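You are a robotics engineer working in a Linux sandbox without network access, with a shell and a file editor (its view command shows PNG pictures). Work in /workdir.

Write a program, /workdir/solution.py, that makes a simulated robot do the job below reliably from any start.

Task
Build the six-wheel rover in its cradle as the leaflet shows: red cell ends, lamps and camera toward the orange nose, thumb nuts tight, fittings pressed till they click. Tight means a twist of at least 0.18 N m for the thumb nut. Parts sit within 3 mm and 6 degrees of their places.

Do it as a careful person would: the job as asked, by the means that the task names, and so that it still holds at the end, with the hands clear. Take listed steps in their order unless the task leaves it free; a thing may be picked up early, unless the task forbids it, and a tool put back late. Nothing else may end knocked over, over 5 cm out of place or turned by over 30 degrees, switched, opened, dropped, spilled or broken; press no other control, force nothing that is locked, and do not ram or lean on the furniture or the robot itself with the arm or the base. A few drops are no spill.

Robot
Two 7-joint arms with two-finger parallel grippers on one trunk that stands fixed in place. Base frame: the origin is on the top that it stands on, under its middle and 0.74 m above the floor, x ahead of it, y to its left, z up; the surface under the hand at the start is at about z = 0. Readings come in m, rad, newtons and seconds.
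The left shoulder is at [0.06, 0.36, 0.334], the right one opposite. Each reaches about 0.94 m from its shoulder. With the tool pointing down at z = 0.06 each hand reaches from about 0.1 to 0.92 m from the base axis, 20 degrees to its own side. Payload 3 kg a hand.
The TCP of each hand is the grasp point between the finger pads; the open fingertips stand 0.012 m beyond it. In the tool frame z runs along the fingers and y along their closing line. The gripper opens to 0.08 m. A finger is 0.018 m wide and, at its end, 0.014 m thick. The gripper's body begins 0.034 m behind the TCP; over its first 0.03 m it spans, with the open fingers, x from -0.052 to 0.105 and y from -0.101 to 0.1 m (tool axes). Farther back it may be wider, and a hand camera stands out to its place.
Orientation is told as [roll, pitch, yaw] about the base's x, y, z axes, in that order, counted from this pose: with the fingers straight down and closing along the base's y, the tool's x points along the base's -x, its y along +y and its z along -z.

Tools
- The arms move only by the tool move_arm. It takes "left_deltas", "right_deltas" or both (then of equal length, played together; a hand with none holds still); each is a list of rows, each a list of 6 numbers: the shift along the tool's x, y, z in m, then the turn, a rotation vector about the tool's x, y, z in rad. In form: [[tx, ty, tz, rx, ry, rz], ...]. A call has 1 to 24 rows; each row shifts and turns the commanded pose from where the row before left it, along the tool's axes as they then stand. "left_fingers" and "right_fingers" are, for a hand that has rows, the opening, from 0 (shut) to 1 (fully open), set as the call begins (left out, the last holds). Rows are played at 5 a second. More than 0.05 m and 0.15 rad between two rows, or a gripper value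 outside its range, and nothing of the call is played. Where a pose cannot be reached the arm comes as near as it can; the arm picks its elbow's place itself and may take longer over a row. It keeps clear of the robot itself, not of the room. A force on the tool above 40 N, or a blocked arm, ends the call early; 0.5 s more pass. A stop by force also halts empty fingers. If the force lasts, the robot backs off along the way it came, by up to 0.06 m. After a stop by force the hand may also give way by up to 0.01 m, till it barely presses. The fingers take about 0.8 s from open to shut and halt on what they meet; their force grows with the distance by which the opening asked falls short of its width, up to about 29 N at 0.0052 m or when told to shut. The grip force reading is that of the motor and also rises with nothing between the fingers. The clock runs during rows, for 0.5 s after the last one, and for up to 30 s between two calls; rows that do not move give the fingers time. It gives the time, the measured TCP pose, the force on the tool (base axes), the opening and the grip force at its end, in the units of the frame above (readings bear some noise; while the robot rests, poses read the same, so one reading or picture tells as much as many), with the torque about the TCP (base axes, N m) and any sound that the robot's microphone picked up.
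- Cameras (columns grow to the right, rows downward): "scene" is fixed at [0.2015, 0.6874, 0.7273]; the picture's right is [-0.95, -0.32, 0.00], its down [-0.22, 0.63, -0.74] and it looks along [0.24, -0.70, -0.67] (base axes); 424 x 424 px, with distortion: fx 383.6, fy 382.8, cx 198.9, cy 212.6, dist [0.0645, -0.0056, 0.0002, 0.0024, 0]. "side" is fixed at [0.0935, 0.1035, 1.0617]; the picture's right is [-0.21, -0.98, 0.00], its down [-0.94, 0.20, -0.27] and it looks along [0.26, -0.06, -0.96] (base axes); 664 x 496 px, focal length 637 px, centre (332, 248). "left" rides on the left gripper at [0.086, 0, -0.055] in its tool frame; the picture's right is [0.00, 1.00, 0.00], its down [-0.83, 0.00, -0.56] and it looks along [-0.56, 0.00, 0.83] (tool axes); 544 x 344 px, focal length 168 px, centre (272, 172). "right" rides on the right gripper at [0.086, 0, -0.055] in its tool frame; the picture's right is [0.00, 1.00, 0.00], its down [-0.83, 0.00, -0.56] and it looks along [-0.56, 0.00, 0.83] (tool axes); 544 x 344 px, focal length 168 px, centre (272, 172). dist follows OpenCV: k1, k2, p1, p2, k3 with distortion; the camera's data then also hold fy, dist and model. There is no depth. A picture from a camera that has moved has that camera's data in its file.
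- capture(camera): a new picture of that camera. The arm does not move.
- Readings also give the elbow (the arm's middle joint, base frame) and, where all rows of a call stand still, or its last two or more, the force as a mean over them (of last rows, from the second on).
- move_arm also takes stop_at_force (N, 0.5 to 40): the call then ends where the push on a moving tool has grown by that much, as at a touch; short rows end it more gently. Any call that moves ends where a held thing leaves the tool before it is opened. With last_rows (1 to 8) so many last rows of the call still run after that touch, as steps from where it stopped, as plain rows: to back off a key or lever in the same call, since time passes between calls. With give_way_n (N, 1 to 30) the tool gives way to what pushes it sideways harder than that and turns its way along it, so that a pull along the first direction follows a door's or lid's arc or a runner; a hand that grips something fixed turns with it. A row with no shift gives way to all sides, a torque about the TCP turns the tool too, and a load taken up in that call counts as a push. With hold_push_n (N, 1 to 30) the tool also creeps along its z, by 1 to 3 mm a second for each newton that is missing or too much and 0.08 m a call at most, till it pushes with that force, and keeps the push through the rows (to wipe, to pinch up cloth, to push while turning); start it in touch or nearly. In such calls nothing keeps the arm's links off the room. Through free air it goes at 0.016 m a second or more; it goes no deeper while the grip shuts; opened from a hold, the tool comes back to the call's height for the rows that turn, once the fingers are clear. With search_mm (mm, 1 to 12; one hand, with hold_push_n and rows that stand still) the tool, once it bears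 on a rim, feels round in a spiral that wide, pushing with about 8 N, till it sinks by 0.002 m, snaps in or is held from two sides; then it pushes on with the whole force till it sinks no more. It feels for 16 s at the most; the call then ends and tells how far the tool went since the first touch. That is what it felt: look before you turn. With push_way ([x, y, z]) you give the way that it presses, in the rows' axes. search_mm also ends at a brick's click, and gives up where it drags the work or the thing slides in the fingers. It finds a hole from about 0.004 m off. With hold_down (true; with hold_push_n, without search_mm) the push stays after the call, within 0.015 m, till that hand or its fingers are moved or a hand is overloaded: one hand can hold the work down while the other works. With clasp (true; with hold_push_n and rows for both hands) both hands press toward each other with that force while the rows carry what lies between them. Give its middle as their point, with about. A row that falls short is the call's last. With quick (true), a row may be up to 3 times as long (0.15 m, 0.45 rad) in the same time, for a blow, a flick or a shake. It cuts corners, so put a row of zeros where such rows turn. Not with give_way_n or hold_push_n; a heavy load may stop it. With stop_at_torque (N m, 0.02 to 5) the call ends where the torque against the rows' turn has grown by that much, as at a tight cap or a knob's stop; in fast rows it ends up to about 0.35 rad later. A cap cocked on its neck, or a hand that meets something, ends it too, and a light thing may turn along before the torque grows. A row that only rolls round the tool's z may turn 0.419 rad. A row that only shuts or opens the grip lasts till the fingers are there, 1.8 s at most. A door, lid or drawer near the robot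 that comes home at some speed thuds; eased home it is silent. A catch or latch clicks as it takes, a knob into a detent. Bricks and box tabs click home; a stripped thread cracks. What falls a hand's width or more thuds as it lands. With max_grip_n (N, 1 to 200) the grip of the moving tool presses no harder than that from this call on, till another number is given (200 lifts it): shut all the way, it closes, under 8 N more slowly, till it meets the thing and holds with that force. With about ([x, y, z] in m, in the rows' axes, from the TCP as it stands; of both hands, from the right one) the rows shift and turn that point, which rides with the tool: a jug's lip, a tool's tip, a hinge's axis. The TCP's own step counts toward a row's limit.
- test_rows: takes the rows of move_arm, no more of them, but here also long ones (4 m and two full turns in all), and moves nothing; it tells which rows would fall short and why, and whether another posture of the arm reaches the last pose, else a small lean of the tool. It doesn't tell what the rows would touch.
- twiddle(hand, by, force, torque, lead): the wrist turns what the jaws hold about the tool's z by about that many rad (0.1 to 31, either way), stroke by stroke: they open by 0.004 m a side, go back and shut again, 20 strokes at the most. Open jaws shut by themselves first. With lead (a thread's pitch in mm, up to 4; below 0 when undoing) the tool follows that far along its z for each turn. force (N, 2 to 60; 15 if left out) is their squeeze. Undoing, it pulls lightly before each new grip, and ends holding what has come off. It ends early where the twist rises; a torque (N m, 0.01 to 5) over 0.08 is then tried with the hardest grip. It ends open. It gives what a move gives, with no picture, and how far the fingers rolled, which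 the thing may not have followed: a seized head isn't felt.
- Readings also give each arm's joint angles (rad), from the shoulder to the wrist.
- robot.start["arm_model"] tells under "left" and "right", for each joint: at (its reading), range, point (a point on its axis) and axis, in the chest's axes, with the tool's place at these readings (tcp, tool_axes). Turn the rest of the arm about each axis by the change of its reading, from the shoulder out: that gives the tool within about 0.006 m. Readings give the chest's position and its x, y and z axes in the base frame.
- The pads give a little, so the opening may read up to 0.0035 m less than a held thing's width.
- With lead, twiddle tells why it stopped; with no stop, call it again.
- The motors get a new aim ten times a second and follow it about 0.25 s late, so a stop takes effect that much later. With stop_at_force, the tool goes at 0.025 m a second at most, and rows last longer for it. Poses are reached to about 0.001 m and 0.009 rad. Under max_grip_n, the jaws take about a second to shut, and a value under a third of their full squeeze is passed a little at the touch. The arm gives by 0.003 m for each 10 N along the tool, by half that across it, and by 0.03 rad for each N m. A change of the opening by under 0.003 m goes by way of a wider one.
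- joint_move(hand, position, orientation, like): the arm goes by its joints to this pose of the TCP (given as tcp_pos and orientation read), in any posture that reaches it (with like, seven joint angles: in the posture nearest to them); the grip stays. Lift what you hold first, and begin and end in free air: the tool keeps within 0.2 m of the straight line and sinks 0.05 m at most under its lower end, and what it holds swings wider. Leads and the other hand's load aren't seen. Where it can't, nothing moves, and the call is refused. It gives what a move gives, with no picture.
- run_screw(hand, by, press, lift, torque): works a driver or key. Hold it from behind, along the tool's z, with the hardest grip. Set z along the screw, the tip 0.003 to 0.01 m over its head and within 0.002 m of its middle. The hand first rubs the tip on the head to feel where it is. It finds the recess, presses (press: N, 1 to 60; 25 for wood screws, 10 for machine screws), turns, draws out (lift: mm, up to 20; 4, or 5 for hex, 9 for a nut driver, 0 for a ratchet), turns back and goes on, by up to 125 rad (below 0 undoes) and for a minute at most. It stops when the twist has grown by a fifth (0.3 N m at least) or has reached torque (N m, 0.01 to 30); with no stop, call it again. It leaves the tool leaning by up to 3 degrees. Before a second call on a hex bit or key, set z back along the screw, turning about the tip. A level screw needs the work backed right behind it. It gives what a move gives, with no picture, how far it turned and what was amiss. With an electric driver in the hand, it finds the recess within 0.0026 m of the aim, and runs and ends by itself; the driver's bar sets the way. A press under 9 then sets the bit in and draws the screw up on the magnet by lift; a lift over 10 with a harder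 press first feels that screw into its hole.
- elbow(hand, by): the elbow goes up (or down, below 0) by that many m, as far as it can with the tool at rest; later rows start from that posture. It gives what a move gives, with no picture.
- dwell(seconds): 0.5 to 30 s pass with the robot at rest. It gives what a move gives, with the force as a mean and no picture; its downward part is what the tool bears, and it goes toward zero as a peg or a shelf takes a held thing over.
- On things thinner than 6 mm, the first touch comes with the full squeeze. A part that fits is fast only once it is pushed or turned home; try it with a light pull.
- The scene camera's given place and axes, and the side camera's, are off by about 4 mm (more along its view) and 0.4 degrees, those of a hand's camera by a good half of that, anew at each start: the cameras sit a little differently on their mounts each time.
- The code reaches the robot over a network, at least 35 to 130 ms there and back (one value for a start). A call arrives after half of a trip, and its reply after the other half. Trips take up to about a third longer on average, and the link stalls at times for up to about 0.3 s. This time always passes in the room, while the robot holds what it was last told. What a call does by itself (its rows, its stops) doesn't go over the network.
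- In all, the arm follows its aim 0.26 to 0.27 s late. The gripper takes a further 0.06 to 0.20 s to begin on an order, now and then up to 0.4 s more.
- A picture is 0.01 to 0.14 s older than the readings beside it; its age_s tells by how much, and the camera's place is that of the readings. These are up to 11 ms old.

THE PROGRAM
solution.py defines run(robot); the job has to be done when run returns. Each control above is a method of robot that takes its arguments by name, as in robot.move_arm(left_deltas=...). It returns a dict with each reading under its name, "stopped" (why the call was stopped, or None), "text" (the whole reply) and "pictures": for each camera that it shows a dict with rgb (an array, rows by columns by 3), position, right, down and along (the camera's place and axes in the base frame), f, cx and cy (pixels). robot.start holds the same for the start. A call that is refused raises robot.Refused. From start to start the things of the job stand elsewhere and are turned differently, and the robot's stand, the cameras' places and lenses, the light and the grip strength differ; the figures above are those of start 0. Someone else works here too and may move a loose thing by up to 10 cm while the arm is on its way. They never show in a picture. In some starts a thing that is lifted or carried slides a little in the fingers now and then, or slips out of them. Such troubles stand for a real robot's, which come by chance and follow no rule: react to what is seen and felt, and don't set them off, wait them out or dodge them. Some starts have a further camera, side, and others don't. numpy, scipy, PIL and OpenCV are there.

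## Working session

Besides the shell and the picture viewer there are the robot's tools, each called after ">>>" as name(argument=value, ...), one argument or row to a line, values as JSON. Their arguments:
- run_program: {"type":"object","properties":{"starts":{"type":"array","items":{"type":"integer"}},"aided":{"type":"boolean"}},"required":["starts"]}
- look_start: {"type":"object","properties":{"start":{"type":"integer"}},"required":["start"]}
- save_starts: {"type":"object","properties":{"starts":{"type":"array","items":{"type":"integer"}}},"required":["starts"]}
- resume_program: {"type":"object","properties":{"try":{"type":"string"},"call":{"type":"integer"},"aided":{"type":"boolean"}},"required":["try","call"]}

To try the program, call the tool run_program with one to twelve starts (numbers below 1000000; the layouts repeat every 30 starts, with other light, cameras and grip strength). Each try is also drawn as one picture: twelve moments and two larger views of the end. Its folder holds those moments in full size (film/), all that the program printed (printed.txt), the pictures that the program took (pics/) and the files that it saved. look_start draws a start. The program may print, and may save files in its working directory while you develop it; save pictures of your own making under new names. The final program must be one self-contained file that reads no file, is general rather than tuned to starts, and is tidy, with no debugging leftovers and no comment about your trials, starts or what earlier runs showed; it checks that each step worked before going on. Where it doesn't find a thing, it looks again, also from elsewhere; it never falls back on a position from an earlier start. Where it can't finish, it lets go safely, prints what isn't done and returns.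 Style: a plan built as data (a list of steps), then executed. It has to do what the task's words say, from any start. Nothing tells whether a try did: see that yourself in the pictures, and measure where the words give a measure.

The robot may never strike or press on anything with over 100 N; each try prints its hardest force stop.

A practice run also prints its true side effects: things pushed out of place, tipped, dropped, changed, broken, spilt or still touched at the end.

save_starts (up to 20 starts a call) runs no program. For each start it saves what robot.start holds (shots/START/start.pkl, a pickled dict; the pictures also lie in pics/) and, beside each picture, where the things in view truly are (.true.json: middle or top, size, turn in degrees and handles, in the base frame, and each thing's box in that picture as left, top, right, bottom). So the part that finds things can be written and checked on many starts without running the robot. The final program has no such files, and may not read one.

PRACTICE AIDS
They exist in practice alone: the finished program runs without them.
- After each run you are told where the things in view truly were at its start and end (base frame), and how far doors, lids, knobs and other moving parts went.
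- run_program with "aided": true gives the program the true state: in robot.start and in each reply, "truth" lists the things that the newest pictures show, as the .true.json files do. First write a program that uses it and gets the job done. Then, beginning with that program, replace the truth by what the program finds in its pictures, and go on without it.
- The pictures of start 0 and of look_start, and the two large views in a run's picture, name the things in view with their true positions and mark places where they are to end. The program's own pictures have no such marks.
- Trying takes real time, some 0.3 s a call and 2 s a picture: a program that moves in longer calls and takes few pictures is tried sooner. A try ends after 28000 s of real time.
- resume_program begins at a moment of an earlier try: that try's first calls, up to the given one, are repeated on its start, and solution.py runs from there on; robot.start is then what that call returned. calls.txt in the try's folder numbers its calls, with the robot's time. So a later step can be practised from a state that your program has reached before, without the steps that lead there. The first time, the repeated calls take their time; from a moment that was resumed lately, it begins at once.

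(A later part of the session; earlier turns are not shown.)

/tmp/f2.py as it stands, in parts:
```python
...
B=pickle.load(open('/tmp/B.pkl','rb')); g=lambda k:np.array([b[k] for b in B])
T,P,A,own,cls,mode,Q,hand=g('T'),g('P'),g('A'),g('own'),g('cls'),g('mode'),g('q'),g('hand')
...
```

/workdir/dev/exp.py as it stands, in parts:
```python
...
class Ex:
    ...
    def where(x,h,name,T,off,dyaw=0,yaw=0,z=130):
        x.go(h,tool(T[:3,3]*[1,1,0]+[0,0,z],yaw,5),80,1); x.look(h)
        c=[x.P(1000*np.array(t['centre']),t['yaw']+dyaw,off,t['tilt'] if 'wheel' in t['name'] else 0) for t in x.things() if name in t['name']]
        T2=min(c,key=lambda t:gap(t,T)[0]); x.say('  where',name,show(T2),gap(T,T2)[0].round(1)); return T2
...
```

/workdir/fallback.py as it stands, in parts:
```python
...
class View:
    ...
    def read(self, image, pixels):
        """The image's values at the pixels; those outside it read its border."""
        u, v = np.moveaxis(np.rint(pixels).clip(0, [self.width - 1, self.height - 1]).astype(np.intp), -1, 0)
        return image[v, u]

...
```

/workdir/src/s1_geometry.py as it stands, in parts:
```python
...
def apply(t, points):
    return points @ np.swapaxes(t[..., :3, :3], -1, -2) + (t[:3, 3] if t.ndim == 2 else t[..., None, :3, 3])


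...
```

```bash
cd /workdir; cat src/s9_scene.py; cat dev/harness.py dev/plan.py dev/ana.py
```

```text
from s8_finding import *  # SECTION

# ======================================================================================
# What is where.
# ======================================================================================

WORK_AREA, WHOLE_TABLE = ((-460, -300), (460, 340)), ((-560, -380), (560, 400))
ACCEPTABLE, SURE_LEAD = 0.3, 12     # merit of a guess, and its lead
SURVEY_POINTS = np.array([(110, -170, 10), (350, -130, 10), (350, 60, 10), (320, 225, 10), (130, 130, 10)], float)


class Scene:
    """All that is known to be on the table."""

    def __init__(self, hands):
        self.hands, self.parts, self.missing = hands, [], list(CONTENTS)
        self.doubted = {}   # missing parts that something unknown may only have hidden, and the pictures that belied them
        self.furniture = Body(Shape(ground_solids() + furniture_solids() + cradle_solids()), pose())
        self.chassis = Body(Shape(chassis_solids()), pose())
        self.robot_shape = Shape(robot_solids([hand.arm.points[0] for hand in hands]))
        self.unseen = [Body(Shape([box('unseen', 470, 330, (0, 100))]), pose())]
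        self.bare, self.rooms = Relief().with_bodies([self.furniture]), {}

    @property
    def robot(self):
        return Body(self.robot_shape, self.hands[0].base)

    def lying(self, *without):
        """The parts that are in no hand."""
        return [p for p in self.parts if p not in without and all(p is not hand.load for hand in self.hands)]

    def loose(self):
        return [p for p in self.lying() if not p.step]

    def room(self, *without, added=()):
        bodies = [self.chassis, *self.lying(*without), *self.unseen, *added]
        key = b''.join(body.place.tobytes() for body in bodies + [self.robot])
        room = self.rooms.pop(key, None) or Room(self.bare.with_bodies(bodies), [self.robot])
        self.rooms = dict(list(self.rooms.items())[-1:] + [(key, room)])
        return room

    def ground(self, without=None):
        return self.bare.with_bodies([self.chassis, *self.lying(without)]).grown(-1, 0)

    def sight(self, view, without=None):
        return Sight(view, [self.furniture, self.chassis, self.robot, *self.lying(without)])

    def cover(self, view, *without):
        """The inverse depth of all else in a picture."""
        bodies = [body for body in (self.furniture, self.chassis, *self.lying()) if body not in without]
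        if view.hand.load:
            bodies.append(Body(view.hand.load.shape, view.tool @ view.hand.held))
        return cv2.dilate(view.draw(bodies)[0], np.ones((3, 3), np.uint8))

    def rover(self):
        return [self.chassis] + [part for part in self.parts if part.step]

    def carrier(self, step):
        """The body that the step's part is to sit on."""
        return next((part for part in self.rover()[1:] if part.kind is step.on), self.chassis)

    def seat(self, step):
        return self.carrier(step).place @ step.seat

    def on_seat(self, step):
        """The loose parts that take up room of the step's seat."""
        seat = self.seat(step)
        return [part for part in self.loose() if np.linalg.norm((part.middle - seat[:3, 3])[:2]) < part.kind.radius + step.kind.radius + 20
                and Relief().with_bodies([part]).grown(2, 2).clearance(seat[None], step.kind.cloud)[0] < 0]

    def measure_rover(self, step, views):
        """Brings the rover's place up to date by the edges of what the step's part is to sit on."""
        bodies = [self.carrier(step)] + [part for part in self.rover()[1:] if part.step.on is step.on]
        shape = Shape([solid for body in bodies for solid in moved(body.shape.solids, body.place)])
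        belief = stiffness_at(self.seat(step), (1, 1, 0.15), (0.05, 0.05, 0.5))
        change, support = fit_edges(Body(shape, pose()), views, [self.cover(v, *bodies) for v in views], belief, (5, 3, 2, 1.5), 3)
        if support > 0.25:
            for body in self.rover():
                body.place = twist(untwist(change) * (1, 1, 0, 0, 0, 1)) @ body.place

    def height_in_seat(self, part, step, views, heights=(0,)):
        """How far the pictures show the part over the step's seat; infinite if it is not in line with that."""
        kind, seat, covers = part.kind, self.seat(step), [self.cover(view, part) for view in views]
        place, support = max((fit_edges(Body(kind.shape, shifted(seat, height * Z)), views, covers, stiffness(1, 2), (5, 4, 3, 2, 1.5))
                              for height in heights), key=lambda fit: fit[1])
        height = (apply(place, kind.middle) - apply(seat, kind.middle))[2]
        shift, turn = kind.apart(shifted(seat, height * Z), place)
        belied = any(self.sight(view, part).belies(Part(kind.shape, place, kind)) for view in views)
        return height if support > 0.3 and shift < 2.2 and turn < 5 * DEG and not belied else np.inf

    def lose(self, part):
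        self.parts.remove(part)
        self.missing = sorted(self.missing + [part.kind], key=CONTENTS.index)

    def find_missing(self, views, low, high):
        """Searches the pictures for all that is missing, between two corners."""
        sights, wanted = [self.sight(view) for view in views], list(self.missing)
        while wanted and sights:
            part = next((p for p, view in self.doubted.items() if p.kind is wanted[0] and not self.sight(view).belies(p)), None)
            if part is None:
                guess = Finder(sights, self.ground()).search(wanted[0], low, high, self.missing)
                if guess is None or guess.merit < ACCEPTABLE:
                    wanted = [kind for kind in wanted if kind is not wanted[0]]
                    continue
                part = Part(guess.kind.shape, guess.place, guess.kind)
            self.parts.append(part)
            self.missing.remove(part.kind)
            self.doubted = {p: view for p, view in self.doubted.items() if p is not part and p.kind in self.missing}
            if part.kind in wanted:
                wanted.remove(part.kind)
            for sight in sights:
                sight.add([part])


def cradle_in(view, shape):
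    """The pose at which the shape best matches a picture from high above, and how well it does (-1 to 1)."""
    def grid(xs, ys, z):
        return np.stack(np.meshgrid(np.arange(*xs, 3.0), np.arange(*ys, 3.0), [z]), -1)[:, :, 0]

    above, field = grid((-165, 166), (-69, 70), 500), grid((-540, 541), (-540, 541), 30)
    solids = shape.cast(above.reshape(-1, 3), np.tile(-Z, (above[..., 0].size, 1)))[1]
    hues = np.array([[1, -1, 0], [0, 0.6, -0.6], [0, 0.1, 0]], np.float32).T
    tones = np.log([rgb for rgb, *_ in PALETTE.values()] + [PALETTE['grey'][0]]).astype(np.float32) @ hues
    template = cv2.blur(tones[colour_numbers(shape.solids)[solids]].reshape(above.shape), (3, 3))
    logs = np.log(view.rgb + np.float32(12)) @ hues
    logs[~view.free] = plain = np.median(logs[view.free], 0)

    def match(yaw):
        pixels = view.project(field @ rot(Z * yaw * DEG).T)[0].astype(np.float32)
        flat = cv2.remap(logs, pixels[..., 0], pixels[..., 1], cv2.INTER_LINEAR, borderValue=plain.tolist())
        flat += np.random.default_rng(0).normal(0, 0.02, flat.shape).astype(np.float32)
        _, likeness, _, (u, v) = cv2.minMaxLoc(cv2.matchTemplate(flat, template, cv2.TM_CCOEFF_NORMED))
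        return likeness, yaw, (field[v, u] - above[0, 0]) * (1, 1, 0)

    _, yaw, _ = max(map(match, range(0, 360, 6)), key=lambda found: found[0])
    likeness, yaw, origin = max(map(match, yaw + np.arange(-4, 5)), key=lambda found: found[0])
    return pose(r=rot(Z * yaw * DEG)) @ pose(origin), likeness


class Lookout:
    """Takes the hands' cameras round and keeps the scene up to date."""

    def __init__(self, mover, scene):
        self.mover, self.scene, self.hands = mover, scene, scene.hands

    def empty_hands(self):
        return [hand for hand in self.hands if hand.load is None]

    def overview(self, hand, aside=50, ahead=400):
        side = np.sign(hand.arm.points[0, 1])
        self.mover.travel(hand, hand.base @ pose((ahead, aside * side, 300), rot(Y * 0.5) @ TOOL_DOWN))
        return hand.look()

    def find_cradle(self):
        """Makes the cradle the origin of the world."""
        shape = Shape(self.scene.furniture.shape.solids + self.scene.chassis.shape.solids)
        for hand, aside, ahead in ((hand, *at) for at in ((50, 400), (250, 450), (120, 480)) for hand in self.hands):
            cradle, likeness = cradle_in(self.overview(hand, aside, ahead), shape)
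            if likeness > 0.65:
                for each in self.hands:
                    each.base = inv(cradle) @ each.base
                return
        raise Trouble('the cradle with the chassis is not to be seen')

    def calibrate(self, hand):
        """Measures the camera's seat against the chassis, and returns the pictures taken for that."""
        end, views = np.sign(hand.base[0, :3] @ hand.arm.points[0]), [self.overview(hand)]
        tools = np.array([tool_pose((30 * end, 30, 140), 0, 43), tool_pose((20, 0, 135), -83, 6),
                          tool_pose((-40 * end, 20, 135), 0, -6), tool_pose((-20, 0, 135), 83, 6)])
        for tool, cost, joints in zip(tools, *self.mover.posture_cost(hand, self.scene.room(), tools)):
            with noting_trouble():
                if np.isfinite(cost):
                    self.mover.travel(hand, tool, joints)
                    views.append(hand.look())
                else:
                    views.append(self.mover.look_at(PLATE_TOP * Z, 200, [hand], seen_from=[v.eye for v in views], slant=30))
        if calibrate(hand, views, Shape(chassis_solids() + cradle_solids())) < 0.4:
            raise Trouble(f'the {hand.name} camera does not show the chassis where it should')
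        return views

    def sweep(self, hand, shift=(0, 0, 0), slant=0):
        """Pictures of the hand's half of the table."""
        end, views = np.sign(hand.base[0, :3] @ hand.arm.points[0]), []
        for point in (SURVEY_POINTS + shift) * (end, 1, 1):
            with noting_trouble():
                views.append(self.mover.look_at(point, 250, [hand], slant=slant))
        return views

    def survey(self):
        self.find_cradle()
        views = [view for hand in self.hands for view in self.calibrate(hand) + self.sweep(hand)]
        self.scene.find_missing(views, *WORK_AREA)
        if self.scene.missing:
            self.search_table(1)
        self.scene.unseen = []

    def search_table(self, rounds=3):
        """Looks all over the table, each time from elsewhere, till nothing is missing."""
        for shift, slant in (((-30, 40, 0), 20), ((50, -50, 0), 0), ((-90, -60, 0), 35))[:rounds]:
            views = []
            for hand in sorted(self.empty_hands(), key=lambda hand: hand in self.mover.parked):
                views += self.sweep(hand, shift, slant)
                self.review(views)
                self.scene.find_missing(views, *WHOLE_TABLE)
                if not self.scene.missing:
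                    return

    def review(self, views):
        """Takes the loose parts that the pictures belie for missing, and returns where they were."""
        sights = [self.scene.sight(view) for view in views]
        gone = {part: sight.view for part in self.scene.loose() for sight in sights if sight.belies(part)}
        for part in gone:
            self.scene.lose(part)
        self.scene.doubted.update(gone)
        return [part.middle for part in gone]

    def search_round(self, point):
        """Looks for what is missing near the point, and then all over the table."""
        views, point = [], point * (1, 1, 0) + 20 * Z
        for slant in (0, 30, 40, 40):
            with noting_trouble():
                views.append(self.mover.look_at(point, 250, self.empty_hands(), seen_from=[v.eye for v in views], slant=slant))
            if len(views) > 1:
                self.review(views[-2:])
                self.scene.find_missing(views, point[:2] - 170, point[:2] + 170)
            if not self.scene.missing:
                return
        self.search_table()

    def close_look(self, part, earlier):
        """One more picture of the part from near by, from another side than the earlier ones."""
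        slant = 40 if earlier else 15
        return self.mover.look_at(part.middle, 125 + 1.1 * part.kind.radius, self.empty_hands(), part, [v.eye for v in earlier], slant)

    def inspect(self, part):
        """Measures a loose part from near by, from as many sides as it takes.  Returns whether all is where it was."""
        views, kind = [], part.kind
        for _ in range(5):
            views.append(self.close_look(part, views))
            gone = self.review(views[-1:])
            if gone:
                self.search_round(np.mean(gone, 0))
                return False
            if len(views) > 1:
                finder = Finder([self.scene.sight(view, part) for view in views], self.scene.ground(part))
                poses = np.r_[[part.place], finder.rough(kind, apply(part.place, kind.marker), finder.sights)[0]]
                guess = finder.best_way_round(kind, poses, finder.sights)
                if guess.merit > ACCEPTABLE:
                    part.place = guess.place
                if guess.merit > CONVINCING - 0.05 * len(views) and guess.lead > SURE_LEAD:
                    break
        if guess.merit > ACCEPTABLE:
            return True
        self.scene.lose(part)
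        self.search_round(part.middle)
        return False
"""development harness: logs, snapshots, resume"""
import sys,re,os,json,pickle,builtins,traceback,resource,io; sys.path[:0]=['/workdir/src','/workdir/dev']
os.environ['OMP_NUM_THREADS']=os.environ['OPENBLAS_NUM_THREADS']='1'
import s12_job,s11_handling,s9_scene,s8_finding,s10_planning
from s12_job import *
from rec import *
np.set_printoptions(suppress=True,precision=2,linewidth=200)
KINDS=list(dict.fromkeys(CONTENTS))
def shared(robot): return [robot]+KINDS+[k.shape for k in KINDS]+PLAN
def dump(obj,robot,path):
    ids={id(o):i for i,o in enumerate(shared(robot))}
    class P(pickle.Pickler):
        def persistent_id(s,o): return ids.get(id(o))
    P(open(path,'wb')).dump(obj)
def restore(robot,path):
    class U(pickle.Unpickler):
        def persistent_load(s,i): return shared(robot)[i]
    job=U(open(path,'rb')).load(); sc=job.scene; sc.bare=Relief().with_bodies([sc.furniture]); return job
def snapshot(job,rb):
    sc=job.scene; bare,rooms=sc.bare,sc.rooms; sc.bare,sc.rooms=None,{}
    dump(job,rb,f'snap_{rb.n}.pkl'); sc.bare,sc.rooms=bare,rooms
I=lambda v:np.round(v).astype(int).tolist()
tl=lambda T:np.arccos(-T[2,2].clip(-1,1))/DEG
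def tw(T): return (untwist(T)/[1,1,1,DEG,DEG,DEG]).round(1).tolist()
def watch(cls,name,before=None,after=None):
    fn=getattr(cls,name)
    def w(*a,**k):
        if before: before(*a,**k)
        r=fn(*a,**k)
        if after: after(r,*a,**k)
        return r
    setattr(cls,name,w)
def instrument(rb):
    say=rb.say
    def fitlog(r,body,views,*a,**k):
        who=sys._getframe(2).f_code.co_name.replace('<genexpr>','seat'); P=views[-1].tool if who=='fitted' else pose(apply(body.place,body.shape.centres.mean(0)))
        say('  fit',who,'sup %.2f'%r[1],tw(inv(P)@r[0]@inv(body.place)@P))
    watch(s11_handling,'fit_edges',after=fitlog)
    watch(Job,'advance',before=lambda j,st:(snapshot(j,rb),say(f'== #{rb.n} {st} cpu {time.process_time():.0f}')))
    watch(Finder,'best_way_round',after=lambda g,*a:sys._getframe(2).f_code.co_name=='inspect' and say('  guess',g.kind.name,I(apply(g.place,g.kind.middle)),'up',g.place[2,:3].round(2),'m %.2f s %.2f lead %.0f'%(g.match,g.support,min(g.lead,999))))
    def pre(sc,*a): rb.had=list(sc.parts)
    watch(Scene,'find_missing',before=pre,after=lambda r,sc,*a:say('  scene +',[(p.kind.name,I(p.middle)) for p in sc.parts if p not in rb.had],'missing',[k.name for k in sc.missing]))
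    watch(Scene,'lose',before=lambda sc,p:say('  lose',p.kind.name,I(p.middle),sys._getframe(2).f_code.co_name))
    ch=lambda c:f'{c.hand.name} c={c.cost:.2f} tilt {tl(c.tool):.0f} w={c.width:.1f} g={I((inv(c.place)@c.tool)[:3,3])} at {I(c.place[:3,3])} up {c.place[2,:3].round(2)}'
    watch(Handler,'take',before=lambda s,p,c:say('> take',p.kind.name,ch(c)))
    watch(Handler,'put_down',before=lambda s,h,c:say('> put',ch(c)))
    watch(Handler,'shove',before=lambda s,p,c:say('> shove',p.kind.name,ch(c),I(c.stroke)))
    watch(Handler,'offer',before=lambda s,h,st,c:say('> offer',ch(c)))
    watch(s9_scene,'fit_edges',after=fitlog)
    watch(Scene,'height_in_seat',after=lambda r,*a,**k:say('  height %.1f'%r))
    watch(Mover,'route',after=lambda r,m,h,*a:len(r)>2 and say('  route via',len(r)-2))
    def ins(s,h,st,tool,*a): rb.goal=(h,tool); say('> insert from',(h.pose-tool)[:3,3].round(1))
    watch(Handler,'insert',before=ins,after=lambda r,*a:setattr(rb,'goal',None))
    rb.goal=None
    watch(Hand,'move',after=lambda r,h,*a,**k:rb.goal and say('  rel',(h.pose-rb.goal[1])[:3,3].round(1),'F',h.force.round(1),'T',h.torque.round(2)))
    watch(Handler,'tighten',after=lambda r,s,h,tool:say('  tight',r,(h.pose-tool)[:3,3].round(1)))
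def make(resume=None,until=None):
    def run(robot):
        rb=Rec(robot); out=builtins.print; instrument(rb); notes=[]
        def quiet(*a,**k):
            if 'file' in k: return out(*a,**k)
            rb.say('!!',*a); notes.append(' '.join(map(str,a)))
        builtins.print=quiet
        try:
            if resume:
                d,n=resume; job=restore(rb,f'/workdir/runs/{d}/snap_{n}.pkl'); rb.n=n
                for h in job.hands:
                    if 'left_tcp_pos' in robot.start: h.note(robot.start)
                try:
                    for step in job.not_done()[:until]: job.carry_out(step)
                except Trouble as t: print('Giving up',t)
                if not until: job.finish()
            else: s12_job.run(rb)
        except Exception: rb.say(traceback.format_exc()); notes.append('CRASH '+traceback.format_exc().strip().split('\n')[-1])
        finally: builtins.print=out
        done=sum(n.startswith('Done') for n in notes); rest=[n for n in notes if not n.startswith(('Done','Not done'))]
        msg=f'done {done} troubles {len(rest)} t={rb.t:.0f} cpu {time.process_time():.0f} mem {resource.getrusage(0).ru_maxrss//1024} '+(rest[-1][:100] if rest and done<19 else '')
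        rb.say('END',msg); print(msg)
    return run
"""plays the plan offline on recorded detections"""
from data import *
from s10_planning import *
from s4_arm import Hand
K={k.name:k for k in CONTENTS}
tl=lambda T:np.arccos(-T[2,2].clip(-1,1))/DEG
def setup(run):
    n=int(run.split('start')[-1])
    class Rb: start=pickle.load(open(f'/workdir/shots/{n%30}/start.pkl','rb'))
    hands=[Hand(Rb,h) for h in('left','right')]
    for h in hands: h.base=inv(station(n))
    sc=Scene(hands); sc.unseen=[]; sc.parts=[Part(K[a].shape,T,K[a]) for a,T in pickle.load(open(f'/workdir/v/det_{run}.pkl','rb'))]; return sc,Mover(Rb,hands,sc)
def play(run,verbose):
    sc,mv=setup(run); T0=time.time(); line=[]; I=lambda v:v.round().astype(int).tolist()
    def take(c,p): h=c.hand; h.load=p; h.held=inv(c.tool)@c.place; h.reported=inv(h.base)@c.tool; return h
    def free(p,pl,chain):
        b=[x for x in pl.blockers(p) if x not in chain]
        if b and len(chain)<2: return f' BLOCKER'+aside(b[0],chain+[p])
        t=time.time(); c=pl.shove(p)
        if not c: return f' NO SHOVE {I(p.middle)}'
        a=p.middle; p.place=c.place; return f' SHOVE {p.kind.name} {I(a)}->{I(p.middle)} c={c.cost:.1f} tilt {tl(c.tool):.0f} {time.time()-t:.0f}s'
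    def aside(p,chain):
        pl=Planner(mv,sc,p.kind); c=pl.pick(p.place,sc.room(p))
        if not c: return free(p,pl,chain)
        h=take(c,p); d=pl.put_down(h,c.width,[x.middle for x in chain]); h.load=None; a=p.middle
        if not d: return f" NO PUT {p.kind.name} {I(a)} c={c.cost:.1f} t{tl(c.tool):.0f} w={c.width:.0f} {p.place[2].round(1)}"
        p.place=d.place
        return f' aside {p.kind.name} {I(a)} c={c.cost:.1f} ->{I(p.middle)}'
    for st in PLAN:
        t=time.time(); seat=([p.place for p in sc.parts if p.kind is st.on]+[pose()])[0]@st.seat; txt=''; tot=0; B=Body(st.kind.shape,seat)
        for p in sc.loose():
            for k in range(3):
                if p.kind is st.kind or np.linalg.norm((p.middle-seat[:3,3])[:2])>170: break
                under=Relief().with_bodies([p]).grown(3,3).clearance(seat[None],st.kind.cloud)[0]<0
                if under or not Planner(mv,sc,p.kind).pick(p.place,sc.room(p,added=[B])): txt+=' AHEAD'+aside(p,[])
                else: break
        pl=Planner(mv,sc,st.kind,seat); t1=time.time()-t
        for k in range(6):
            opts=[(pl.pick(p.place,sc.room(p)),p) for p in sc.loose() if p.kind is st.kind]; p=opts[0][1]; opts=[o for o in opts if o[0]]
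            if not opts: txt+=free(p,pl,[]); continue
            c,p=min(opts,key=lambda o:o[0].cost); h=take(c,p); tot=tot or c.cost
            txt+=f' [{h.name[0]} {I(p.middle)} c={c.cost:.1f} t{tl(c.tool):.0f} w={c.width:.0f}]'
            f=pl.fitting(h,c.width)
            if f: txt+=f' fit {f.cost:.1f} t{tl(f.tool):.0f} g={I(inv(h.held)[:3,3])}'; h.load=None; break
            d=pl.put_down(h,c.width); h.load=None
            if not d: txt+=' NO PUT'; tot=99; break
            p.place=d.place; txt+=f' put t{tl(d.tool):.0f}'
        else: tot=99
        p.place=seat; p.built=True; line.append(f'{tot:.1f}'+'*'*k)
        if verbose or tot>6 or k>2 or any(c.isupper() for c in txt): print(f'{run[4:]} {st.kind.name} {t1:.1f}+{time.time()-t-t1:.1f}s',txt)
    print(run[4:],' '.join(line),'%.0fs'%(time.time()-T0),flush=True)
if __name__=='__main__':
    if sys.argv[1]=='v':
        for k in dict.fromkeys(CONTENTS): t=time.time(); g=grasps_of(k); table_costs(k); print(k.name,len(g.tools),'%.1fs'%(time.time()-t),end='; ')
        print()
    for r in sys.argv[2:] or RUNS: play(r,sys.argv[1]=='v')
"""views of a harness run, with the calibration of its snapshots"""
from off import *
import harness
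from harness import *
def load_run(run,at=None):
    d=sorted(glob.glob(f"/workdir/runs/{run}*"),key=len)[0]; C=calls(d); snaps=sorted(int(f.split('_')[-1][:-4]) for f in glob.glob(d+'/snap_*.pkl'))
    n=max([s for s in snaps if at is None or s<=at] or snaps[:1])
    class Rb: Refused=Exception
    job=restore(Rb,f'{d}/snap_{n}.pkl'); H={h.name:h for h in job.hands}; first=int(re.search(r'^#(\d+)',open(d+'/log.txt').read(),re.M).group(1))-1
    def view(k):
        for name,kw,r in C[1:k-first+1]:
            if not isinstance(r,str) and name not in('capture','test_rows'):
                for h in H.values(): h.note(r)
        return View(H[kw['camera']],r['pictures'][kw['camera']])
    return job,view,[k+first for k,c in enumerate(C) if c[0]=='capture'],{k+first:c for k,c in enumerate(C)}
def raw(v): return u8(v)
```

```bash
cd /workdir; cat /tmp/f1.py /tmp/f2.py /tmp/f3.py; cat dev/e6.py
```

```text
import sys; sys.path.insert(0,'/workdir/dev')
from ana import *
def follow(arm,q,A,B,n):
    for t in between(A,B,np.arange(1,n+1)/n):
        for _ in range(2):
            P,Ax,now=arm.forward(q[None]); P,Ax,now=P[0],Ax[0],now[0]
            miss=np.r_[(t-now)[:3,3]/1000,0.3*rotvec(t[:3,:3]@now[:3,:3].T)]
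            J=np.c_[np.cross(Ax,now[:3,3]-P)/1000,0.3*Ax].T
            q=(q+J.T@np.linalg.solve(J@J.T+1e-5*np.eye(6),miss)).clip(arm.low,arm.high)
    return q
out=[]
for n in (14,23):
    D=pickle.load(open(f'/workdir/runs/031_start{n}/tests.pkl','rb')); C=pickle.load(open(f'/workdir/runs/031_start{n}/calls.pkl','rb'))
    class Rb: start=C[2]
    H={h:Hand(Rb,h) for h in('left','right')}
    for mode,hn,q,poses,op,text in D:
        m=re.search(r'\(row (\d+): ([^;]*); short by ([\d.]+) m and ([\d.]+) rad',text); arm=H[hn].arm
        if m:
            k,s=int(m.group(1)),1000*float(m.group(3)); L=gap(poses[k-1],poses[k])[0]; T=between(poses[k-1],poses[k],[np.clip(1-s/L,0,1)])[0]; why=m.group(2)
        else: k=len(poses)-1; T=poses[k]; why='free'
        cls=0 if 'body' in why else 1 if 'other arm' in why else 2
        qq=follow(arm,q,poses[0],poses[1] if k>1 else T,6)
        if k>1: qq=follow(arm,qq,poses[1],T,8)
        P,A,F=arm.forward(qq[None]); out.append(dict(mode=mode,hand=hn,cls=cls,k=k,T=T,q=qq,P=P[0],A=A[0],err=gap(F[0],T)[0],own=arm.points[0],ang=float(m.group(4)) if m else 0))
pickle.dump(out,open('/tmp/B.pkl','wb'))
import sys; sys.path.insert(0,'/workdir/dev')
from ana import *
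from scipy.optimize import least_squares
B=pickle.load(open('/tmp/B.pkl','rb')); g=lambda k:np.array([b[k] for b in B])
T,P,A,own,cls,mode,Q,hand=g('T'),g('P'),g('A'),g('own'),g('cls'),g('mode'),g('q'),g('hand')
print('ik err',np.percentile(g('err'),[50,90,99]).round(1),'ang',np.percentile(g('ang'),[50,90,99]))
ctr=np.where((mode=='own')[:,None],own,np.where((mode=='cross')[:,None],own*(1,-1,1),0))*(1,1,0)
parts={'finger':finger_points(40,40),'palm':Shape(palm_solids()[:3]).cloud(8),'cam':Shape(palm_solids()[3:]).cloud(8),'axis':Shape([rod('hand',45,(-260,-110))]).cloud(12)}
R={k:np.linalg.norm((apply(T,p)-ctr[:,None])[...,:2],axis=2) for k,p in parts.items()}
Zs={k:np.take_along_axis(apply(T,p)[...,2],R[k].argmin(1)[:,None],1)[:,0] for k,p in parts.items()}
Rm=np.array([R[k].min(1) for k in parts]); Zm=np.array([Zs[k] for k in parts]); w=Rm.argmin(0); r=Rm.min(0); z=Zm[w,np.arange(len(w))]
if __name__=='__main__':
    im=np.full((440,1200,3),255,np.uint8)
    for j,m in enumerate(('own','cross','pole')):
        for x in range(0,200,25): cv2.line(im,(j*400+2*x,0),(j*400+2*x,440),(220,220,220)); cv2.putText(im,str(x),(j*400+2*x,10),0,0.3,(0,0,0))
        for i in np.nonzero((mode==m)&(cls<2))[0]:
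            cv2.circle(im,(j*400+int(2*min(r[i],199)),430-int(z[i])),2 if cls[i]==0 else 4,[(0,0,255),(255,0,0),(0,160,0),(0,0,0)][w[i]],-1 if cls[i]==0 else 1)
    for y in range(0,400,100): cv2.putText(im,str(y),(0,430-y),0,0.3,(0,0,0))
    cv2.imwrite('/workdir/v/a.png',im)
exec(open('/tmp/f2.py').read().split("if __name__")[0])
ok=g('err')<3
def segd(p,a,b):
    u=b-a; t=(((p-a)*u).sum(-1)/((u*u).sum(-1)+1e-9)).clip(0,1); return np.linalg.norm(p-a-t[...,None]*u,axis=-1)
names='foot_z0 foot_z1 foot_x0 foot_x1 foot_r palm_a palm_z palm_r cam_x cam_z cam_r tip_z tip_y tip_r col_r ax_r ax_top wr_a wr_r hs_a hs_r pole_x pole_z pole_r fore_r mid_z mid_r'.split()
x0=np.array([60,70,-60,0,100, 70,-70,38, 86,-55,25, 0,27,10, 70,50,-230, 50,55, 75,70, -60,700,70,55,-100,45.])
def balls(p):
    hb=[(0,f*p.palm_a,p.palm_z,p.palm_r) for f in np.linspace(-1,1,7)]+[(p.cam_x,0,p.cam_z,p.cam_r)]+[(0,s*p.tip_y,p.tip_z,p.tip_r) for s in BOTH]+[(0,0,z,p.ax_r) for z in np.linspace(-150,p.ax_top,3)]+[(0,0,p.mid_z,p.mid_r)]
    hb=np.array(hb); C=np.concatenate([apply(T,hb[:,:3]),P[:,5:6]+p.wr_a*np.array([1,0,-1])[:,None]*A[:,5:6],P[:,3:4]+np.array([.2,.4,.6,.8])[:,None]*(P[:,5:6]-P[:,3:4])],1)
    return C,np.r_[hb[:,3],[p.wr_r]*3,[p.fore_r]*4]
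lab=['palm']*7+['cam']+['tip']*2+['ax']*3+['mid']+['wr']*3+['fore']*4
import types
def terms(x):
    p=types.SimpleNamespace(**dict(zip(names,x))); C,r=balls(p); out={}
    for nm,c,ax in(('own',own,A[:,1]),('oth',own*(1,-1,1),np.tile(Y,(len(T),1)))):
        c=c[:,None]; b=c*(1,1,0); big=np.where((np.array(lab)=='fore')&(nm=='own'),999,0)
        out[nm+'foot']=segd(C,b+(p.foot_x0,0,p.foot_z0),b+(p.foot_x1,0,p.foot_z1))-p.foot_r-r
        out[nm+'col']=segd(C,b,c)-p.col_r-r+big
        out[nm+'hs']=segd(C,c-p.hs_a*ax[:,None],c+p.hs_a*ax[:,None])-p.hs_r-r+big
    out['pole']=segd(C,np.array([p.pole_x,0,0]),np.array([p.pole_x,0,p.pole_z]))-p.pole_r-r
    return out
def res(x):
    m=np.min([t.min(1) for t in terms(x).values()],0); return np.r_[np.where(cls<2,m,np.minimum(m,0))[ok],0.03*(x-x0)]
if __name__=='__main__':
    r=least_squares(res,x0,loss='soft_l1',f_scale=2); print({n:round(v) for n,v in zip(names,r.x)})
    t=terms(r.x); M=np.array([v.min(1) for v in t.values()]); m=M.min(0); w=M.argmin(0); keys=list(t)
    import collections; c=collections.defaultdict(list)
    for i in np.nonzero(ok&(cls<2))[0]: c[keys[w[i]],lab[t[keys[w[i]]][i].argmin()]].append(m[i])
    for k in sorted(c): print(k,len(c[k]),np.percentile(c[k],[0,10,50,90,100]).round())
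    print('free',np.sort(m[ok&(cls==2)])[:8].round())
import sys; sys.path.insert(0,'/workdir/dev')
from harness import *
from off import station
def run(robot):
    n=int(os.getcwd().split('start')[-1]); rng=np.random.default_rng(n); rb=Rec(robot); job=Job(rb); mv=job.mover; out=[]
    for h in job.hands: h.base=inv(station(n))
    for hand in job.hands:
        x,_,z=hand.reported[:3,3]; back=shifted(hand.reported,min(450-x,0)*X); hand.move([hand.base@back,hand.base@shifted(back,max(340-z,0)*Z)],opening=40)
    job.scene.unseen=[Body(Shape([box('unseen',470,330,(0,90))]),pose())]
    hand=job.hands[n%2]; own=hand.arm.points[0]; room=job.scene.room()
    for mode,count in (('own',70),('cross',50),('pole',20)):
        k=0
        while k<count:
            c={'own':own,'cross':own*(1,-1,1),'pole':own*0}[mode]*(1,1,0); b=rng.uniform(-95,50)*DEG*(np.sign(c[1]) or 1)*(1 if mode!='pole' else 0.6); u=ring(np.array([b]))[0]
            R=rot(ring(rng.uniform(0,7,1))[0]*rng.uniform(0,52)*DEG)@rot(Z*rng.uniform(0,7))@TOOL_DOWN
            T=hand.base@pose(c+u*rng.uniform(170,290)+Z*150,R)
            if room.aloft.clearance(T[None],hand.points())[0]<0: continue
            seed=hand.arm.natural((inv(hand.base)@T)[None])
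            if mode=='own' and rng.random()<0.6: s=rng.choice([-1,1])*rng.uniform(1.5,2.6); seed[0,4]=s; seed[0,3]=2.8; seed[0,5]=0.3; seed[0,6]=np.clip(seed[0,6]-s,-3.4,1.9)
            q,ok=hand.reach(T[None],seed)
            if not ok[0] or hand.arm.room(q[0])<0.12 or not 10<mv.spare_room(hand,q)[0]<70 or room.limb_clearance(hand,q)[0]<5: continue
            try: mv.travel(hand,T,q[0])
            except Trouble as t: rb.say('!!',t); mv.barred=[]; continue
            k+=1
            for z in (15,40,80,130,190):
                P=hand.reported; way=-ring(np.array([b+rng.uniform(-0.3,0.3)]))[0]
                poses=np.array([P]+[shifted(P,(z-P[2,3])*Z+way*d) for d in range(0,184,8)])
                rows=(untwist(inv(poses[:-1])@poses[1:])/[1000,1000,1000,1,1,1]).tolist()
                out.append((mode,hand.name,hand.joints.copy(),poses,hand.opening,rb.test_rows(**{hand.name+'_deltas':rows})['text']))
        pickle.dump(out,open('tests.pkl','wb'))
    print('ok',len(out))
```

```bash
cd /workdir; cat > /tmp/f5.py <<'E'
exec(open('/tmp/f2.py').read().split("if __name__")[0])
import collections
ok=g('err')<3
def segd(p,a,b):
    u=b-a; t=(((p-a)*u).sum(-1)/((u*u).sum(-1)+1e-9)).clip(0,1); return np.linalg.norm(p-a-t[...,None]*u,axis=-1)
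HB=np.array([(0,77,-57,26),(0,-77,-57,26),(0,0,-63,52),(90,0,-70,18),(0,31,6,9),(0,-31,6,9),(0,0,-140,50),(0,0,-230,55)],float)
lab=['palm']*2+['mid','cam','tip','tip','ax1','ax2','wr','wr','fore','fore','fore']
C=np.concatenate([apply(T,HB[:,:3]),P[:,5:6]+60*np.array([1,-1])[:,None]*A[:,5:6],P[:,3:4]+np.array([0,.3,.6])[:,None]*(P[:,5:6]-P[:,3:4])],1); r=np.r_[HB[:,3],[55]*5]
out={}
for nm,c,ax in(('own',own,A[:,1]),('oth',own*(1,-1,1),np.tile(Y,(len(T),1)))):
    c=c[:,None]; b=c*(1,1,0); big=np.where((np.array(lab)=='fore')&(nm=='own'),999,0)
    out[nm+'foot']=segd(C,b+62*Z,b+113*Z)-107-r
    out[nm+'col']=segd(C,b,c)-75-r+big
    if nm=='oth': out[nm+'hs']=segd(C,c-80*ax[:,None],c+80*ax[:,None])-70-r
out['pole']=segd(C,np.array([35,0,12.]),np.array([-75,0,342.]))-30-r
M=np.array([v.min(1) for v in out.values()]); m=M.min(0); w=M.argmin(0); keys=list(out); c=collections.defaultdict(list)
for i in np.nonzero(ok&(cls<2))[0]: c[keys[w[i]],lab[out[keys[w[i]]][i].argmin()],int(cls[i])].append(m[i])
for k in sorted(c): print(k,len(c[k]),np.percentile(c[k],[0,10,50,90,100]).round())
print('all',np.percentile(m[ok&(cls<2)],[1,5,25,50,75,90,95,99]).round())
print('free',np.sort(m[ok&(cls==2)])[:8].round())
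for i in np.nonzero(ok&(cls<2)&(m>14))[0][:40]: print(mode[i],cls[i],B[i]['k'],keys[w[i]],lab[out[keys[w[i]]][i].argmin()],round(m[i]),T[i,:3,3].round(),Q[i].round(1))
E
python /tmp/f5.py
```

```text
ik err [ 0.  41.5 84.9] ang [0. 0. 0.]
('othcol', 'cam', 1) 17 [-38. -24.  -5.  16.  26.]
('othcol', 'mid', 1) 1 [-18. -18. -18. -18. -18.]
('othcol', 'palm', 1) 24 [-19. -18.  -8.  33.  38.]
('othcol', 'tip', 1) 1 [-6. -6. -6. -6. -6.]
('othcol', 'wr', 0) 4 [-26. -24. -16.  -9.  -7.]
('othcol', 'wr', 1) 14 [-15.  -9.   1.  13.  40.]
('othfoot', 'ax1', 0) 1 [-2. -2. -2. -2. -2.]
('othfoot', 'cam', 0) 55 [-6. -3. -0.  5.  6.]
('othfoot', 'cam', 1) 9 [-17. -15.   0.   8.  13.]
('othfoot', 'mid', 0) 26 [-4. -4. -1.  3.  4.]
('othfoot', 'palm', 0) 129 [-9. -6. -1.  3.  7.]
('othfoot', 'palm', 1) 17 [-13. -12.  -3.   0.  13.]
('othfoot', 'tip', 0) 17 [-3. -3. -0.  2.  4.]
('othfoot', 'tip', 1) 5 [-13. -11.  -1.   3.   5.]
('othfoot', 'wr', 0) 9 [-25. -20.  -6.  -3.  -0.]
('othhs', 'ax1', 1) 8 [-62. -58. -27. -16.  -3.]
('othhs', 'ax2', 0) 7 [-18. -15. -10.   0.   1.]
('othhs', 'ax2', 1) 8 [-60. -59. -27. -20. -17.]
('othhs', 'cam', 1) 7 [-47. -38. -16. -11.  -9.]
('othhs', 'mid', 1) 1 [-2. -2. -2. -2. -2.]
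('othhs', 'palm', 1) 5 [-19. -18.  -8.   6.  15.]
('othhs', 'wr', 0) 38 [-43. -35. -17.  -6.  -0.]
('othhs', 'wr', 1) 92 [-77. -44. -21.  -1.  24.]
('owncol', 'ax2', 0) 1 [57. 57. 57. 57. 57.]
('owncol', 'palm', 0) 2 [-5. -5. -4. -3. -3.]
('owncol', 'wr', 0) 3 [10. 16. 40. 44. 45.]
('ownfoot', 'ax1', 0) 2 [-5. -2.  7. 16. 19.]
('ownfoot', 'cam', 0) 79 [-16. -12.  -1.   4.  55.]
('ownfoot', 'mid', 0) 6 [-4. -3. -1. 26. 49.]
('ownfoot', 'palm', 0) 120 [-14.  -9.  -1.   4.  47.]
('ownfoot', 'tip', 0) 55 [-14.  -8.  -1.   2.   7.]
('pole', 'ax2', 0) 9 [-21. -20. -12.  -3.   4.]
('pole', 'cam', 0) 19 [-13. -12.  -4.   3.   4.]
('pole', 'mid', 0) 11 [-13. -12.  -8.   4.   8.]
('pole', 'palm', 0) 56 [-14. -10.  -5.   2.   8.]
('pole', 'tip', 0) 13 [-18. -13.  -6.  -1.   4.]
('pole', 'wr', 0) 35 [-38. -31. -14.  12.  28.]
all [-51. -30.  -9.  -3.   1.   4.   7.  36.]
free [-46. -40. -25. -23. -22. -20. -18. -16.]
own 0 6 ownfoot palm 29 [106. 125. 130.] [ 2.4 -0.7 -2.1  2.9 -2.6 -0.3 -0.4]
own 0 6 ownfoot palm 46 [105. 122. 190.] [ 2.1 -0.5 -1.6  2.9 -2.5 -0.5 -0.3]
own 0 2 owncol wr 40 [149. 148.  40.] [ 2.6  0.3 -1.   3.   2.1  0.3  0.7]
own 0 2 ownfoot palm 47 [149. 149.  80.] [ 2.8 -0.1 -1.5  2.9  2.3 -0.1  0.3]
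own 0 7 ownfoot palm 28 [131. 182. 130.] [ 2.1 -0.4 -0.7  3.   2.4 -0.4  0.2]
cross 1 12 othcol cam 26 [ 262. -340.  190.] [ 1.3  1.   0.   0.9 -0.   1.5  1.4]
cross 1 8 othcol wr 17 [ 270. -376.   80.] [1.3 1.2 0.  0.8 0.  1.3 1.7]
cross 1 7 othcol wr 40 [ 272. -364.  190.] [1.3 1.  0.  0.9 0.  1.4 1.7]
cross 1 7 othcol palm 25 [ 197. -290.  190.] [1.1 0.9 0.1 1.1 0.5 1.7 0.3]
cross 1 7 othcol cam 22 [ 210. -284.  190.] [1.2 0.6 0.1 1.6 0.4 1.1 1.7]
cross 1 16 othcol palm 15 [ 206. -280.  190.] [ 1.2  0.6  0.1  1.5  0.2  1.2 -2.7]
cross 1 8 othhs wr 24 [ 276. -358.  190.] [ 1.2  0.8  0.1  1.2 -0.   1.1 -2.9]
cross 1 9 othcol palm 27 [ 213. -312.  190.] [ 1.1  0.8  0.2  1.3  0.4  1.4 -3.2]
cross 1 6 othcol palm 36 [ 265. -328.  190.] [ 1.3  0.8  0.   1.2  0.1  1.4 -0.2]
cross 1 3 othcol palm 38 [ 245. -328.  190.] [ 1.2  0.9  0.1  1.   0.1  1.6 -3. ]
cross 1 3 othcol palm 36 [ 238. -354.  190.] [ 0.9  0.7  0.4  1.5  0.3  0.9 -3.4]
own 0 8 ownfoot ax1 19 [ 252. -316.   15.] [-1.2  0.5  0.9  3.  -2.5  0.4 -1.6]
own 0 4 owncol ax2 57 [ 278. -293.   80.] [-1.4 -0.   1.5  2.9 -2.5 -0.1 -1.2]
own 0 9 ownfoot palm 21 [ 283. -380.   80.] [ 1.2  0.1 -1.   2.9  2.8 -0.1 -0.5]
own 0 4 ownfoot mid 49 [ 245. -251.   80.] [-0.7  0.1  0.9  2.9 -2.7 -0.1 -0.9]
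own 0 10 ownfoot cam 15 [ 271. -336.   40.] [-1.   0.1  1.   3.  -2.4  0.4  1.5]
own 0 4 ownfoot cam 55 [ 314. -318.   80.] [-0.9 -0.1  1.   3.  -2.2  0.1  1.4]
own 0 5 owncol wr 45 [ 307. -312.  130.] [-0.9 -0.5  1.   3.  -2.  -0.3  1.2]
cross 1 9 othhs palm 15 [121. 160. 190.] [ 1.2  0.3  0.2  2.1  0.3  1.1 -3.2]
pole 0 13 pole wr 16 [137.  69.  40.] [ 1.6  0.3 -0.2  2.6 -0.3  0.2  2.1]
pole 0 14 pole wr 19 [127.  78.  80.] [ 1.5  0.2 -0.1  2.6 -0.3  0.3  2.1]
pole 0 19 pole wr 28 [ 93.  47. 190.] [ 1.5 -0.2  0.1  2.7 -0.2  0.6  2.1]
```

```bash
cd /workdir; cat dev/off.py | head -50; cat dev/data.py; cat dev/ed.py; ls v/det_*; cat dev/rec.py; sed -n 1,60p src/s1_geometry.py
```

```text
"""offline helpers: recorded pictures as Views"""
import sys,glob,pickle,time,json; sys.path[:0]=['/workdir/src','/workdir/tools','/workdir/dev']
from s3_vision import *
np.set_printoptions(suppress=True,precision=2,linewidth=160)
def rd_pose(r,h): return pose(1000*np.array(r[h+'_tcp_pos']),Rotation.from_euler('xyz',r[h+'_orientation']).as_matrix()@TOOL_DOWN)
def pic_pose(p): return pose(1000*np.array(p['position']),rot(rotvec(np.stack([p['right'],p['down'],p['along']],1))))
class H:
    def __init__(s,name,n):
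        st=pickle.load(open(f'/workdir/shots/{n%30}/start.pkl','rb'))
        s.name=name; s.opening=80; s.mount_error=pose(); s.base=pose()
def station(n):
    T=[t for c in('side','scene','left','right') for t in json.load(open(f'/workdir/shots/{n%30}/pics/000_{c}.true.json'))['things'] if t['name']=='camera mast'][0]['centre']
    return pose((T[0]*1000-150,T[1]*1000+180,0),rot(-90*DEG*Z))
def load(run):
    d=glob.glob(f'/workdir/runs/{run}')[0]; n=int(d.split('start')[-1])
    S=pickle.load(open(d+'/shots.pkl','rb')); hands={h:H(h,n) for h in('left','right')}
    for h in hands.values():
        h.base=inv(station(n))
        M=[untwist(inv(rd_pose(s['read'],h.name))@pic_pose(s['pic'])) for s in S if s['cam']==h.name]
        if M:
            h.mount=pose((85.65,0,-54.5),twist(np.median(M,0))[:3,:3])
            h.camera_bias=np.median([(pic_pose(s['pic'])-rd_pose(s['read'],h.name)@h.mount)[:3,3] for s in S if s['cam']==h.name],0)
    V=[]
    for s in S:
        h=hands[s['cam']]; h.opening=1000*s['read'][h.name+'_opening']; v=View(h,s['pic']); v.tag=s['tag']; v.joints=np.array(s['read'][h.name+'_joint angles']); v.truth=s.get('truth'); V.append(v)
    return n,hands,V
def u8(v): return (255*(v.rgb/255.)**0.8).astype(np.uint8)
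def over(v,bodies,sc=2,step=2.):
    im=cv2.resize(u8(v),None,fx=sc,fy=sc,interpolation=cv2.INTER_CUBIC)
    near,_=v.draw(bodies); near=cv2.erode(near,np.ones((3,3)))
    for b in bodies:
        eye=apply(inv(b.place),v.camera[:3,3]); 
        if not any(s.sharp for s in b.shape.solids): continue
        P=apply(b.place,b.shape.outline(eye,step)[0]); uv,z=v.project(P)
        k=(z>10)&(v.read(near,uv)*(z-1.5)<1); uv=np.rint((uv[k]+0.5)*sc-0.5).astype(int); uv=uv[(uv>=0).all(1)&(uv<im.shape[1::-1]).all(1)]
        im[uv[:,1],uv[:,0]]=(255,255,0)
    return im
def zoom(v,c,half,n=240,bodies=(),step=None):
    C=v.camera; d=unit(c-C[:3,3]); D=np.linalg.norm(c-C[:3,3]); up=Z if abs(d[2])<0.97 else Y
    r=unit(np.cross(d,up)); dn=np.cross(d,r); g=(np.arange(n)-(n-1)/2)/(n/2)*half
    uv=v.project(c+g[None,:,None]*r+g[:,None,None]*dn)[0].astype(np.float32)
    im=cv2.remap(u8(v),uv[...,0],uv[...,1],cv2.INTER_CUBIC)
    for b in bodies:
        eye=apply(inv(b.place),C[:3,3]); P=np.concatenate([s.outline(eye,step or half/20)[0] for s in b.shape.solids])
        P=P[b.shape.cast(eye,unit(P-eye))[0]>np.linalg.norm(P-eye,axis=1)-0.8]; q=apply(b.place,P)-C[:3,3]
        uv=np.rint(np.c_[q@r,q@dn]/(q@d)[:,None]*D/half*n/2+(n-1)/2).astype(int); uv=uv[(uv>=0).all(1)&(uv<n).all(1)]
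        im[uv[:,1],uv[:,0]]=(255,255,0)
    return im
def label(im,t): cv2.putText(im,str(t),(3,14),0,0.45,(255,0,255),1); return im
def save(rows,name='a'):
"""survey recordings with truth, for developing the finder"""
from off import *
RUNS=['020_start0']+[f'022_start{n}' for n in (2,4,7,8,17,24,25,28)]+[f'008_start{n}' for n in (11,20,9,22,27,14)]
CH=Shape(chassis_solids()+cradle_solids())
def get(run):
    if run.startswith('008'):
        n,H,V=load(run); calib(H,V,show=False); V=[v for v in V if v.tag!='park']
    else:
        n,H,V=replay2(run)
        for h in H.values(): calibrate(h,[v for v in V if v.hand is h][:5],CH)
    return n,H,V
def truth(n):
    seen={}
    for c in ('side','scene','left','right'):
        for t in json.load(open(f'/workdir/shots/{n%30}/pics/000_{c}.true.json'))['things']: seen[(t['name'],tuple(t['centre']))]=t
    S=inv(station(n))
    return [dict(name=t['name'],c=apply(S,1000*np.array(t['centre'])),yaw=t['yaw']+90,tilt=t['tilt']) for t in seen.values()]
def sub(f,a,b,n=1):
    f='/workdir/src/'+[x for x in __import__('os').listdir('/workdir/src') if x.startswith(f+'_') and x.endswith('.py')][0]
    s=open(f).read(); assert s.count(a)==n,(f,a,s.count(a)); open(f,'w').write(s.replace(a,b))
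def fn(f,name,new):
    """replaces a function or method"""
    import re
    f='/workdir/src/'+[x for x in __import__('os').listdir('/workdir/src') if x.startswith(f+'_') and x.endswith('.py')][0]
    s=open(f).read(); m=list(re.finditer(r'^( *)def '+name+r'\(',s,re.M)); assert len(m)==1,(name,len(m)); m=m[0]
    e=re.compile(r'\n\n+(?= {0,%d}\S)|\n*\Z'%len(m.group(1))).search(s,m.end())
    open(f,'w').write(s[:m.start()]+new.strip('\n')+s[e.start():] if new.strip() else s[:m.start()].rstrip('\n')+s[e.start():])
v/det_008_start11.pkl
v/det_008_start14.pkl
v/det_008_start20.pkl
v/det_008_start22.pkl
v/det_008_start27.pkl
v/det_008_start9.pkl
v/det_020_start0.pkl
v/det_022_start17.pkl
v/det_022_start2.pkl
v/det_022_start24.pkl
v/det_022_start25.pkl
v/det_022_start28.pkl
v/det_022_start4.pkl
v/det_022_start7.pkl
v/det_022_start8.pkl
"""development recorder: logs every call with its reply"""
import pickle,time,os,sys,numpy as np
STD=('left_','right_','chest','time_s','left joints','right joints')
def extra(r): return ' | '.join(l for l in r['text'].split('\n') if not l.startswith(STD+('stops so far',))).replace('the force on the tool changed by as much as was asked; the commanded pose now lies on the row\'s line, as far along as the tool got','force')
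class Rec:
    def __init__(s,robot,verbose=True):
        s.robot=robot; s.start=robot.start; s.Refused=robot.Refused; s.f=open('calls.pkl','wb'); s.n=0; s.npic=0; s.log=open('log.txt','w',buffering=1); s.t0=time.time(); s.t=0
        pickle.dump(('start',{},robot.start),s.f)
    def say(s,*a): print(*a,file=s.log)
    def __getattr__(s,name):
        fn=getattr(s.robot,name)
        def call(**kw):
            s.n+=1
            try: r=fn(**kw)
            except s.Refused as e:
                pickle.dump((name,kw,str(e)),s.f); s.say(f'#{s.n} {name} REFUSED',e); raise
            pickle.dump((name,kw,r),s.f); s.f.flush(); s.last=r
            if name=='capture': s.say(f'#{s.n} pic {s.npic}',kw['camera']); s.npic+=1; return r
            if name=='test_rows': s.say(f'#{s.n} test',r['text'][:200].replace('\n',' | ')); return r
            s.t=r['time_s']; h=kw.get('hand') or ('left' if 'left_deltas' in kw else 'right' if 'right_deltas' in kw else getattr(s,'h','left')); s.h=h
            o=' '.join(f'{k}={len(v) if k.endswith("deltas") else np.round(v,3).tolist()}' for k,v in kw.items() if k not in('hand','like','position','orientation'))
            s.say(f'#{s.n} t={r["time_s"]} {name} {o.replace("_deltas","").replace(h+"_fingers","f")} ->',np.round(np.array(r[h+'_tcp_pos'])*1000,1).tolist(),'F',r[h+'_ft_force'],'op %.1f'%(1000*r[h+'_opening']),extra(r))
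            return r
        return call
def calls(d):
    f=open(d+'/calls.pkl','rb'); out=[]
    while True:
        try: out.append(pickle.load(f))
        except (EOFError,pickle.UnpicklingError): return out
import contextlib
import functools
import heapq
import itertools
from dataclasses import dataclass

import cv2
import numpy as np
from scipy import linalg, ndimage
from scipy.spatial.transform import Rotation

# ======================================================================================
# Geometry.  Lengths are in mm, angles in rad, poses are 4 x 4 matrices.
# ======================================================================================

X, Y, Z = np.eye(3)
DEG = np.pi / 180
TOOL_DOWN = np.diag([-1.0, 1.0, -1.0])


def unit(v):
    v = np.asarray(v, float)
    return v / np.maximum(np.linalg.norm(v, axis=-1, keepdims=True), 1e-12)


def rot(rotvec):
    return Rotation.from_rotvec(rotvec).as_matrix()


def rotvec(matrix):
    return Rotation.from_matrix(matrix).as_rotvec()


def pose(p=(0, 0, 0), r=np.eye(3)):
    p, r = np.asarray(p, float), np.asarray(r, float)
    out = np.zeros(np.broadcast_shapes(p.shape[:-1], r.shape[:-2]) + (4, 4))
    out[..., :3, :3], out[..., :3, 3], out[..., 3, 3] = r, p, 1
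    return out


def inv(t):
    r = np.swapaxes(t[..., :3, :3], -1, -2)
    return pose(-(r @ t[..., :3, 3:])[..., 0], r)


def apply(t, points):
    return points @ np.swapaxes(t[..., :3, :3], -1, -2) + (t[:3, 3] if t.ndim == 2 else t[..., None, :3, 3])


def shifted(t, by):
    return pose(by) @ t


def twist(x):
    """The small motion given by a shift x[:3] and a rotation vector x[3:]."""
    return pose(x[..., :3], rot(x[..., 3:]))


def untwist(t):
    return np.concatenate([t[..., :3, 3], rotvec(t[..., :3, :3])], -1)
```

```bash
cd /workdir; ls runs/030_start20 | head -30; ls runs/030_start20/film | head -20; python -c "
from PIL import Image
import glob
for f in glob.glob('runs/030_start20/*.png')+glob.glob('runs/030_start20/film/*')[:2]+glob.glob('start0/pics/*.png'): print(f,Image.open(f).size)"
```

```text
calls.pkl
calls.txt
film
film.png
log.txt
pics
printed.txt
snap_121.pkl
snap_137.pkl
snap_144.pkl
snap_160.pkl
snap_175.pkl
snap_181.pkl
snap_201.pkl
snap_226.pkl
snap_243.pkl
snap_245.pkl
snap_247.pkl
snap_249.pkl
snap_251.pkl
snap_253.pkl
snap_255.pkl
snap_257.pkl
snap_259.pkl
snap_261.pkl
snap_263.pkl
snap_265.pkl
snap_52.pkl
snap_71.pkl
snap_78.pkl
00_0s.png
01_24s.png
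02_42s.png
03_70s.png
04_124s.png
05_148s.png
06_190s.png
07_224s.png
08_282s.png
09_355s.png
10_417s.png
11_518s.png
runs/030_start20/film.png (1280, 1000)
runs/030_start20/film/01_24s.png (640, 400)
runs/030_start20/film/06_190s.png (640, 400)
start0/pics/000_scene.png (424, 424)
start0/pics/000_left.png (544, 344)
start0/pics/000_right.png (544, 344)
start0/pics/000_side.png (664, 496)
```

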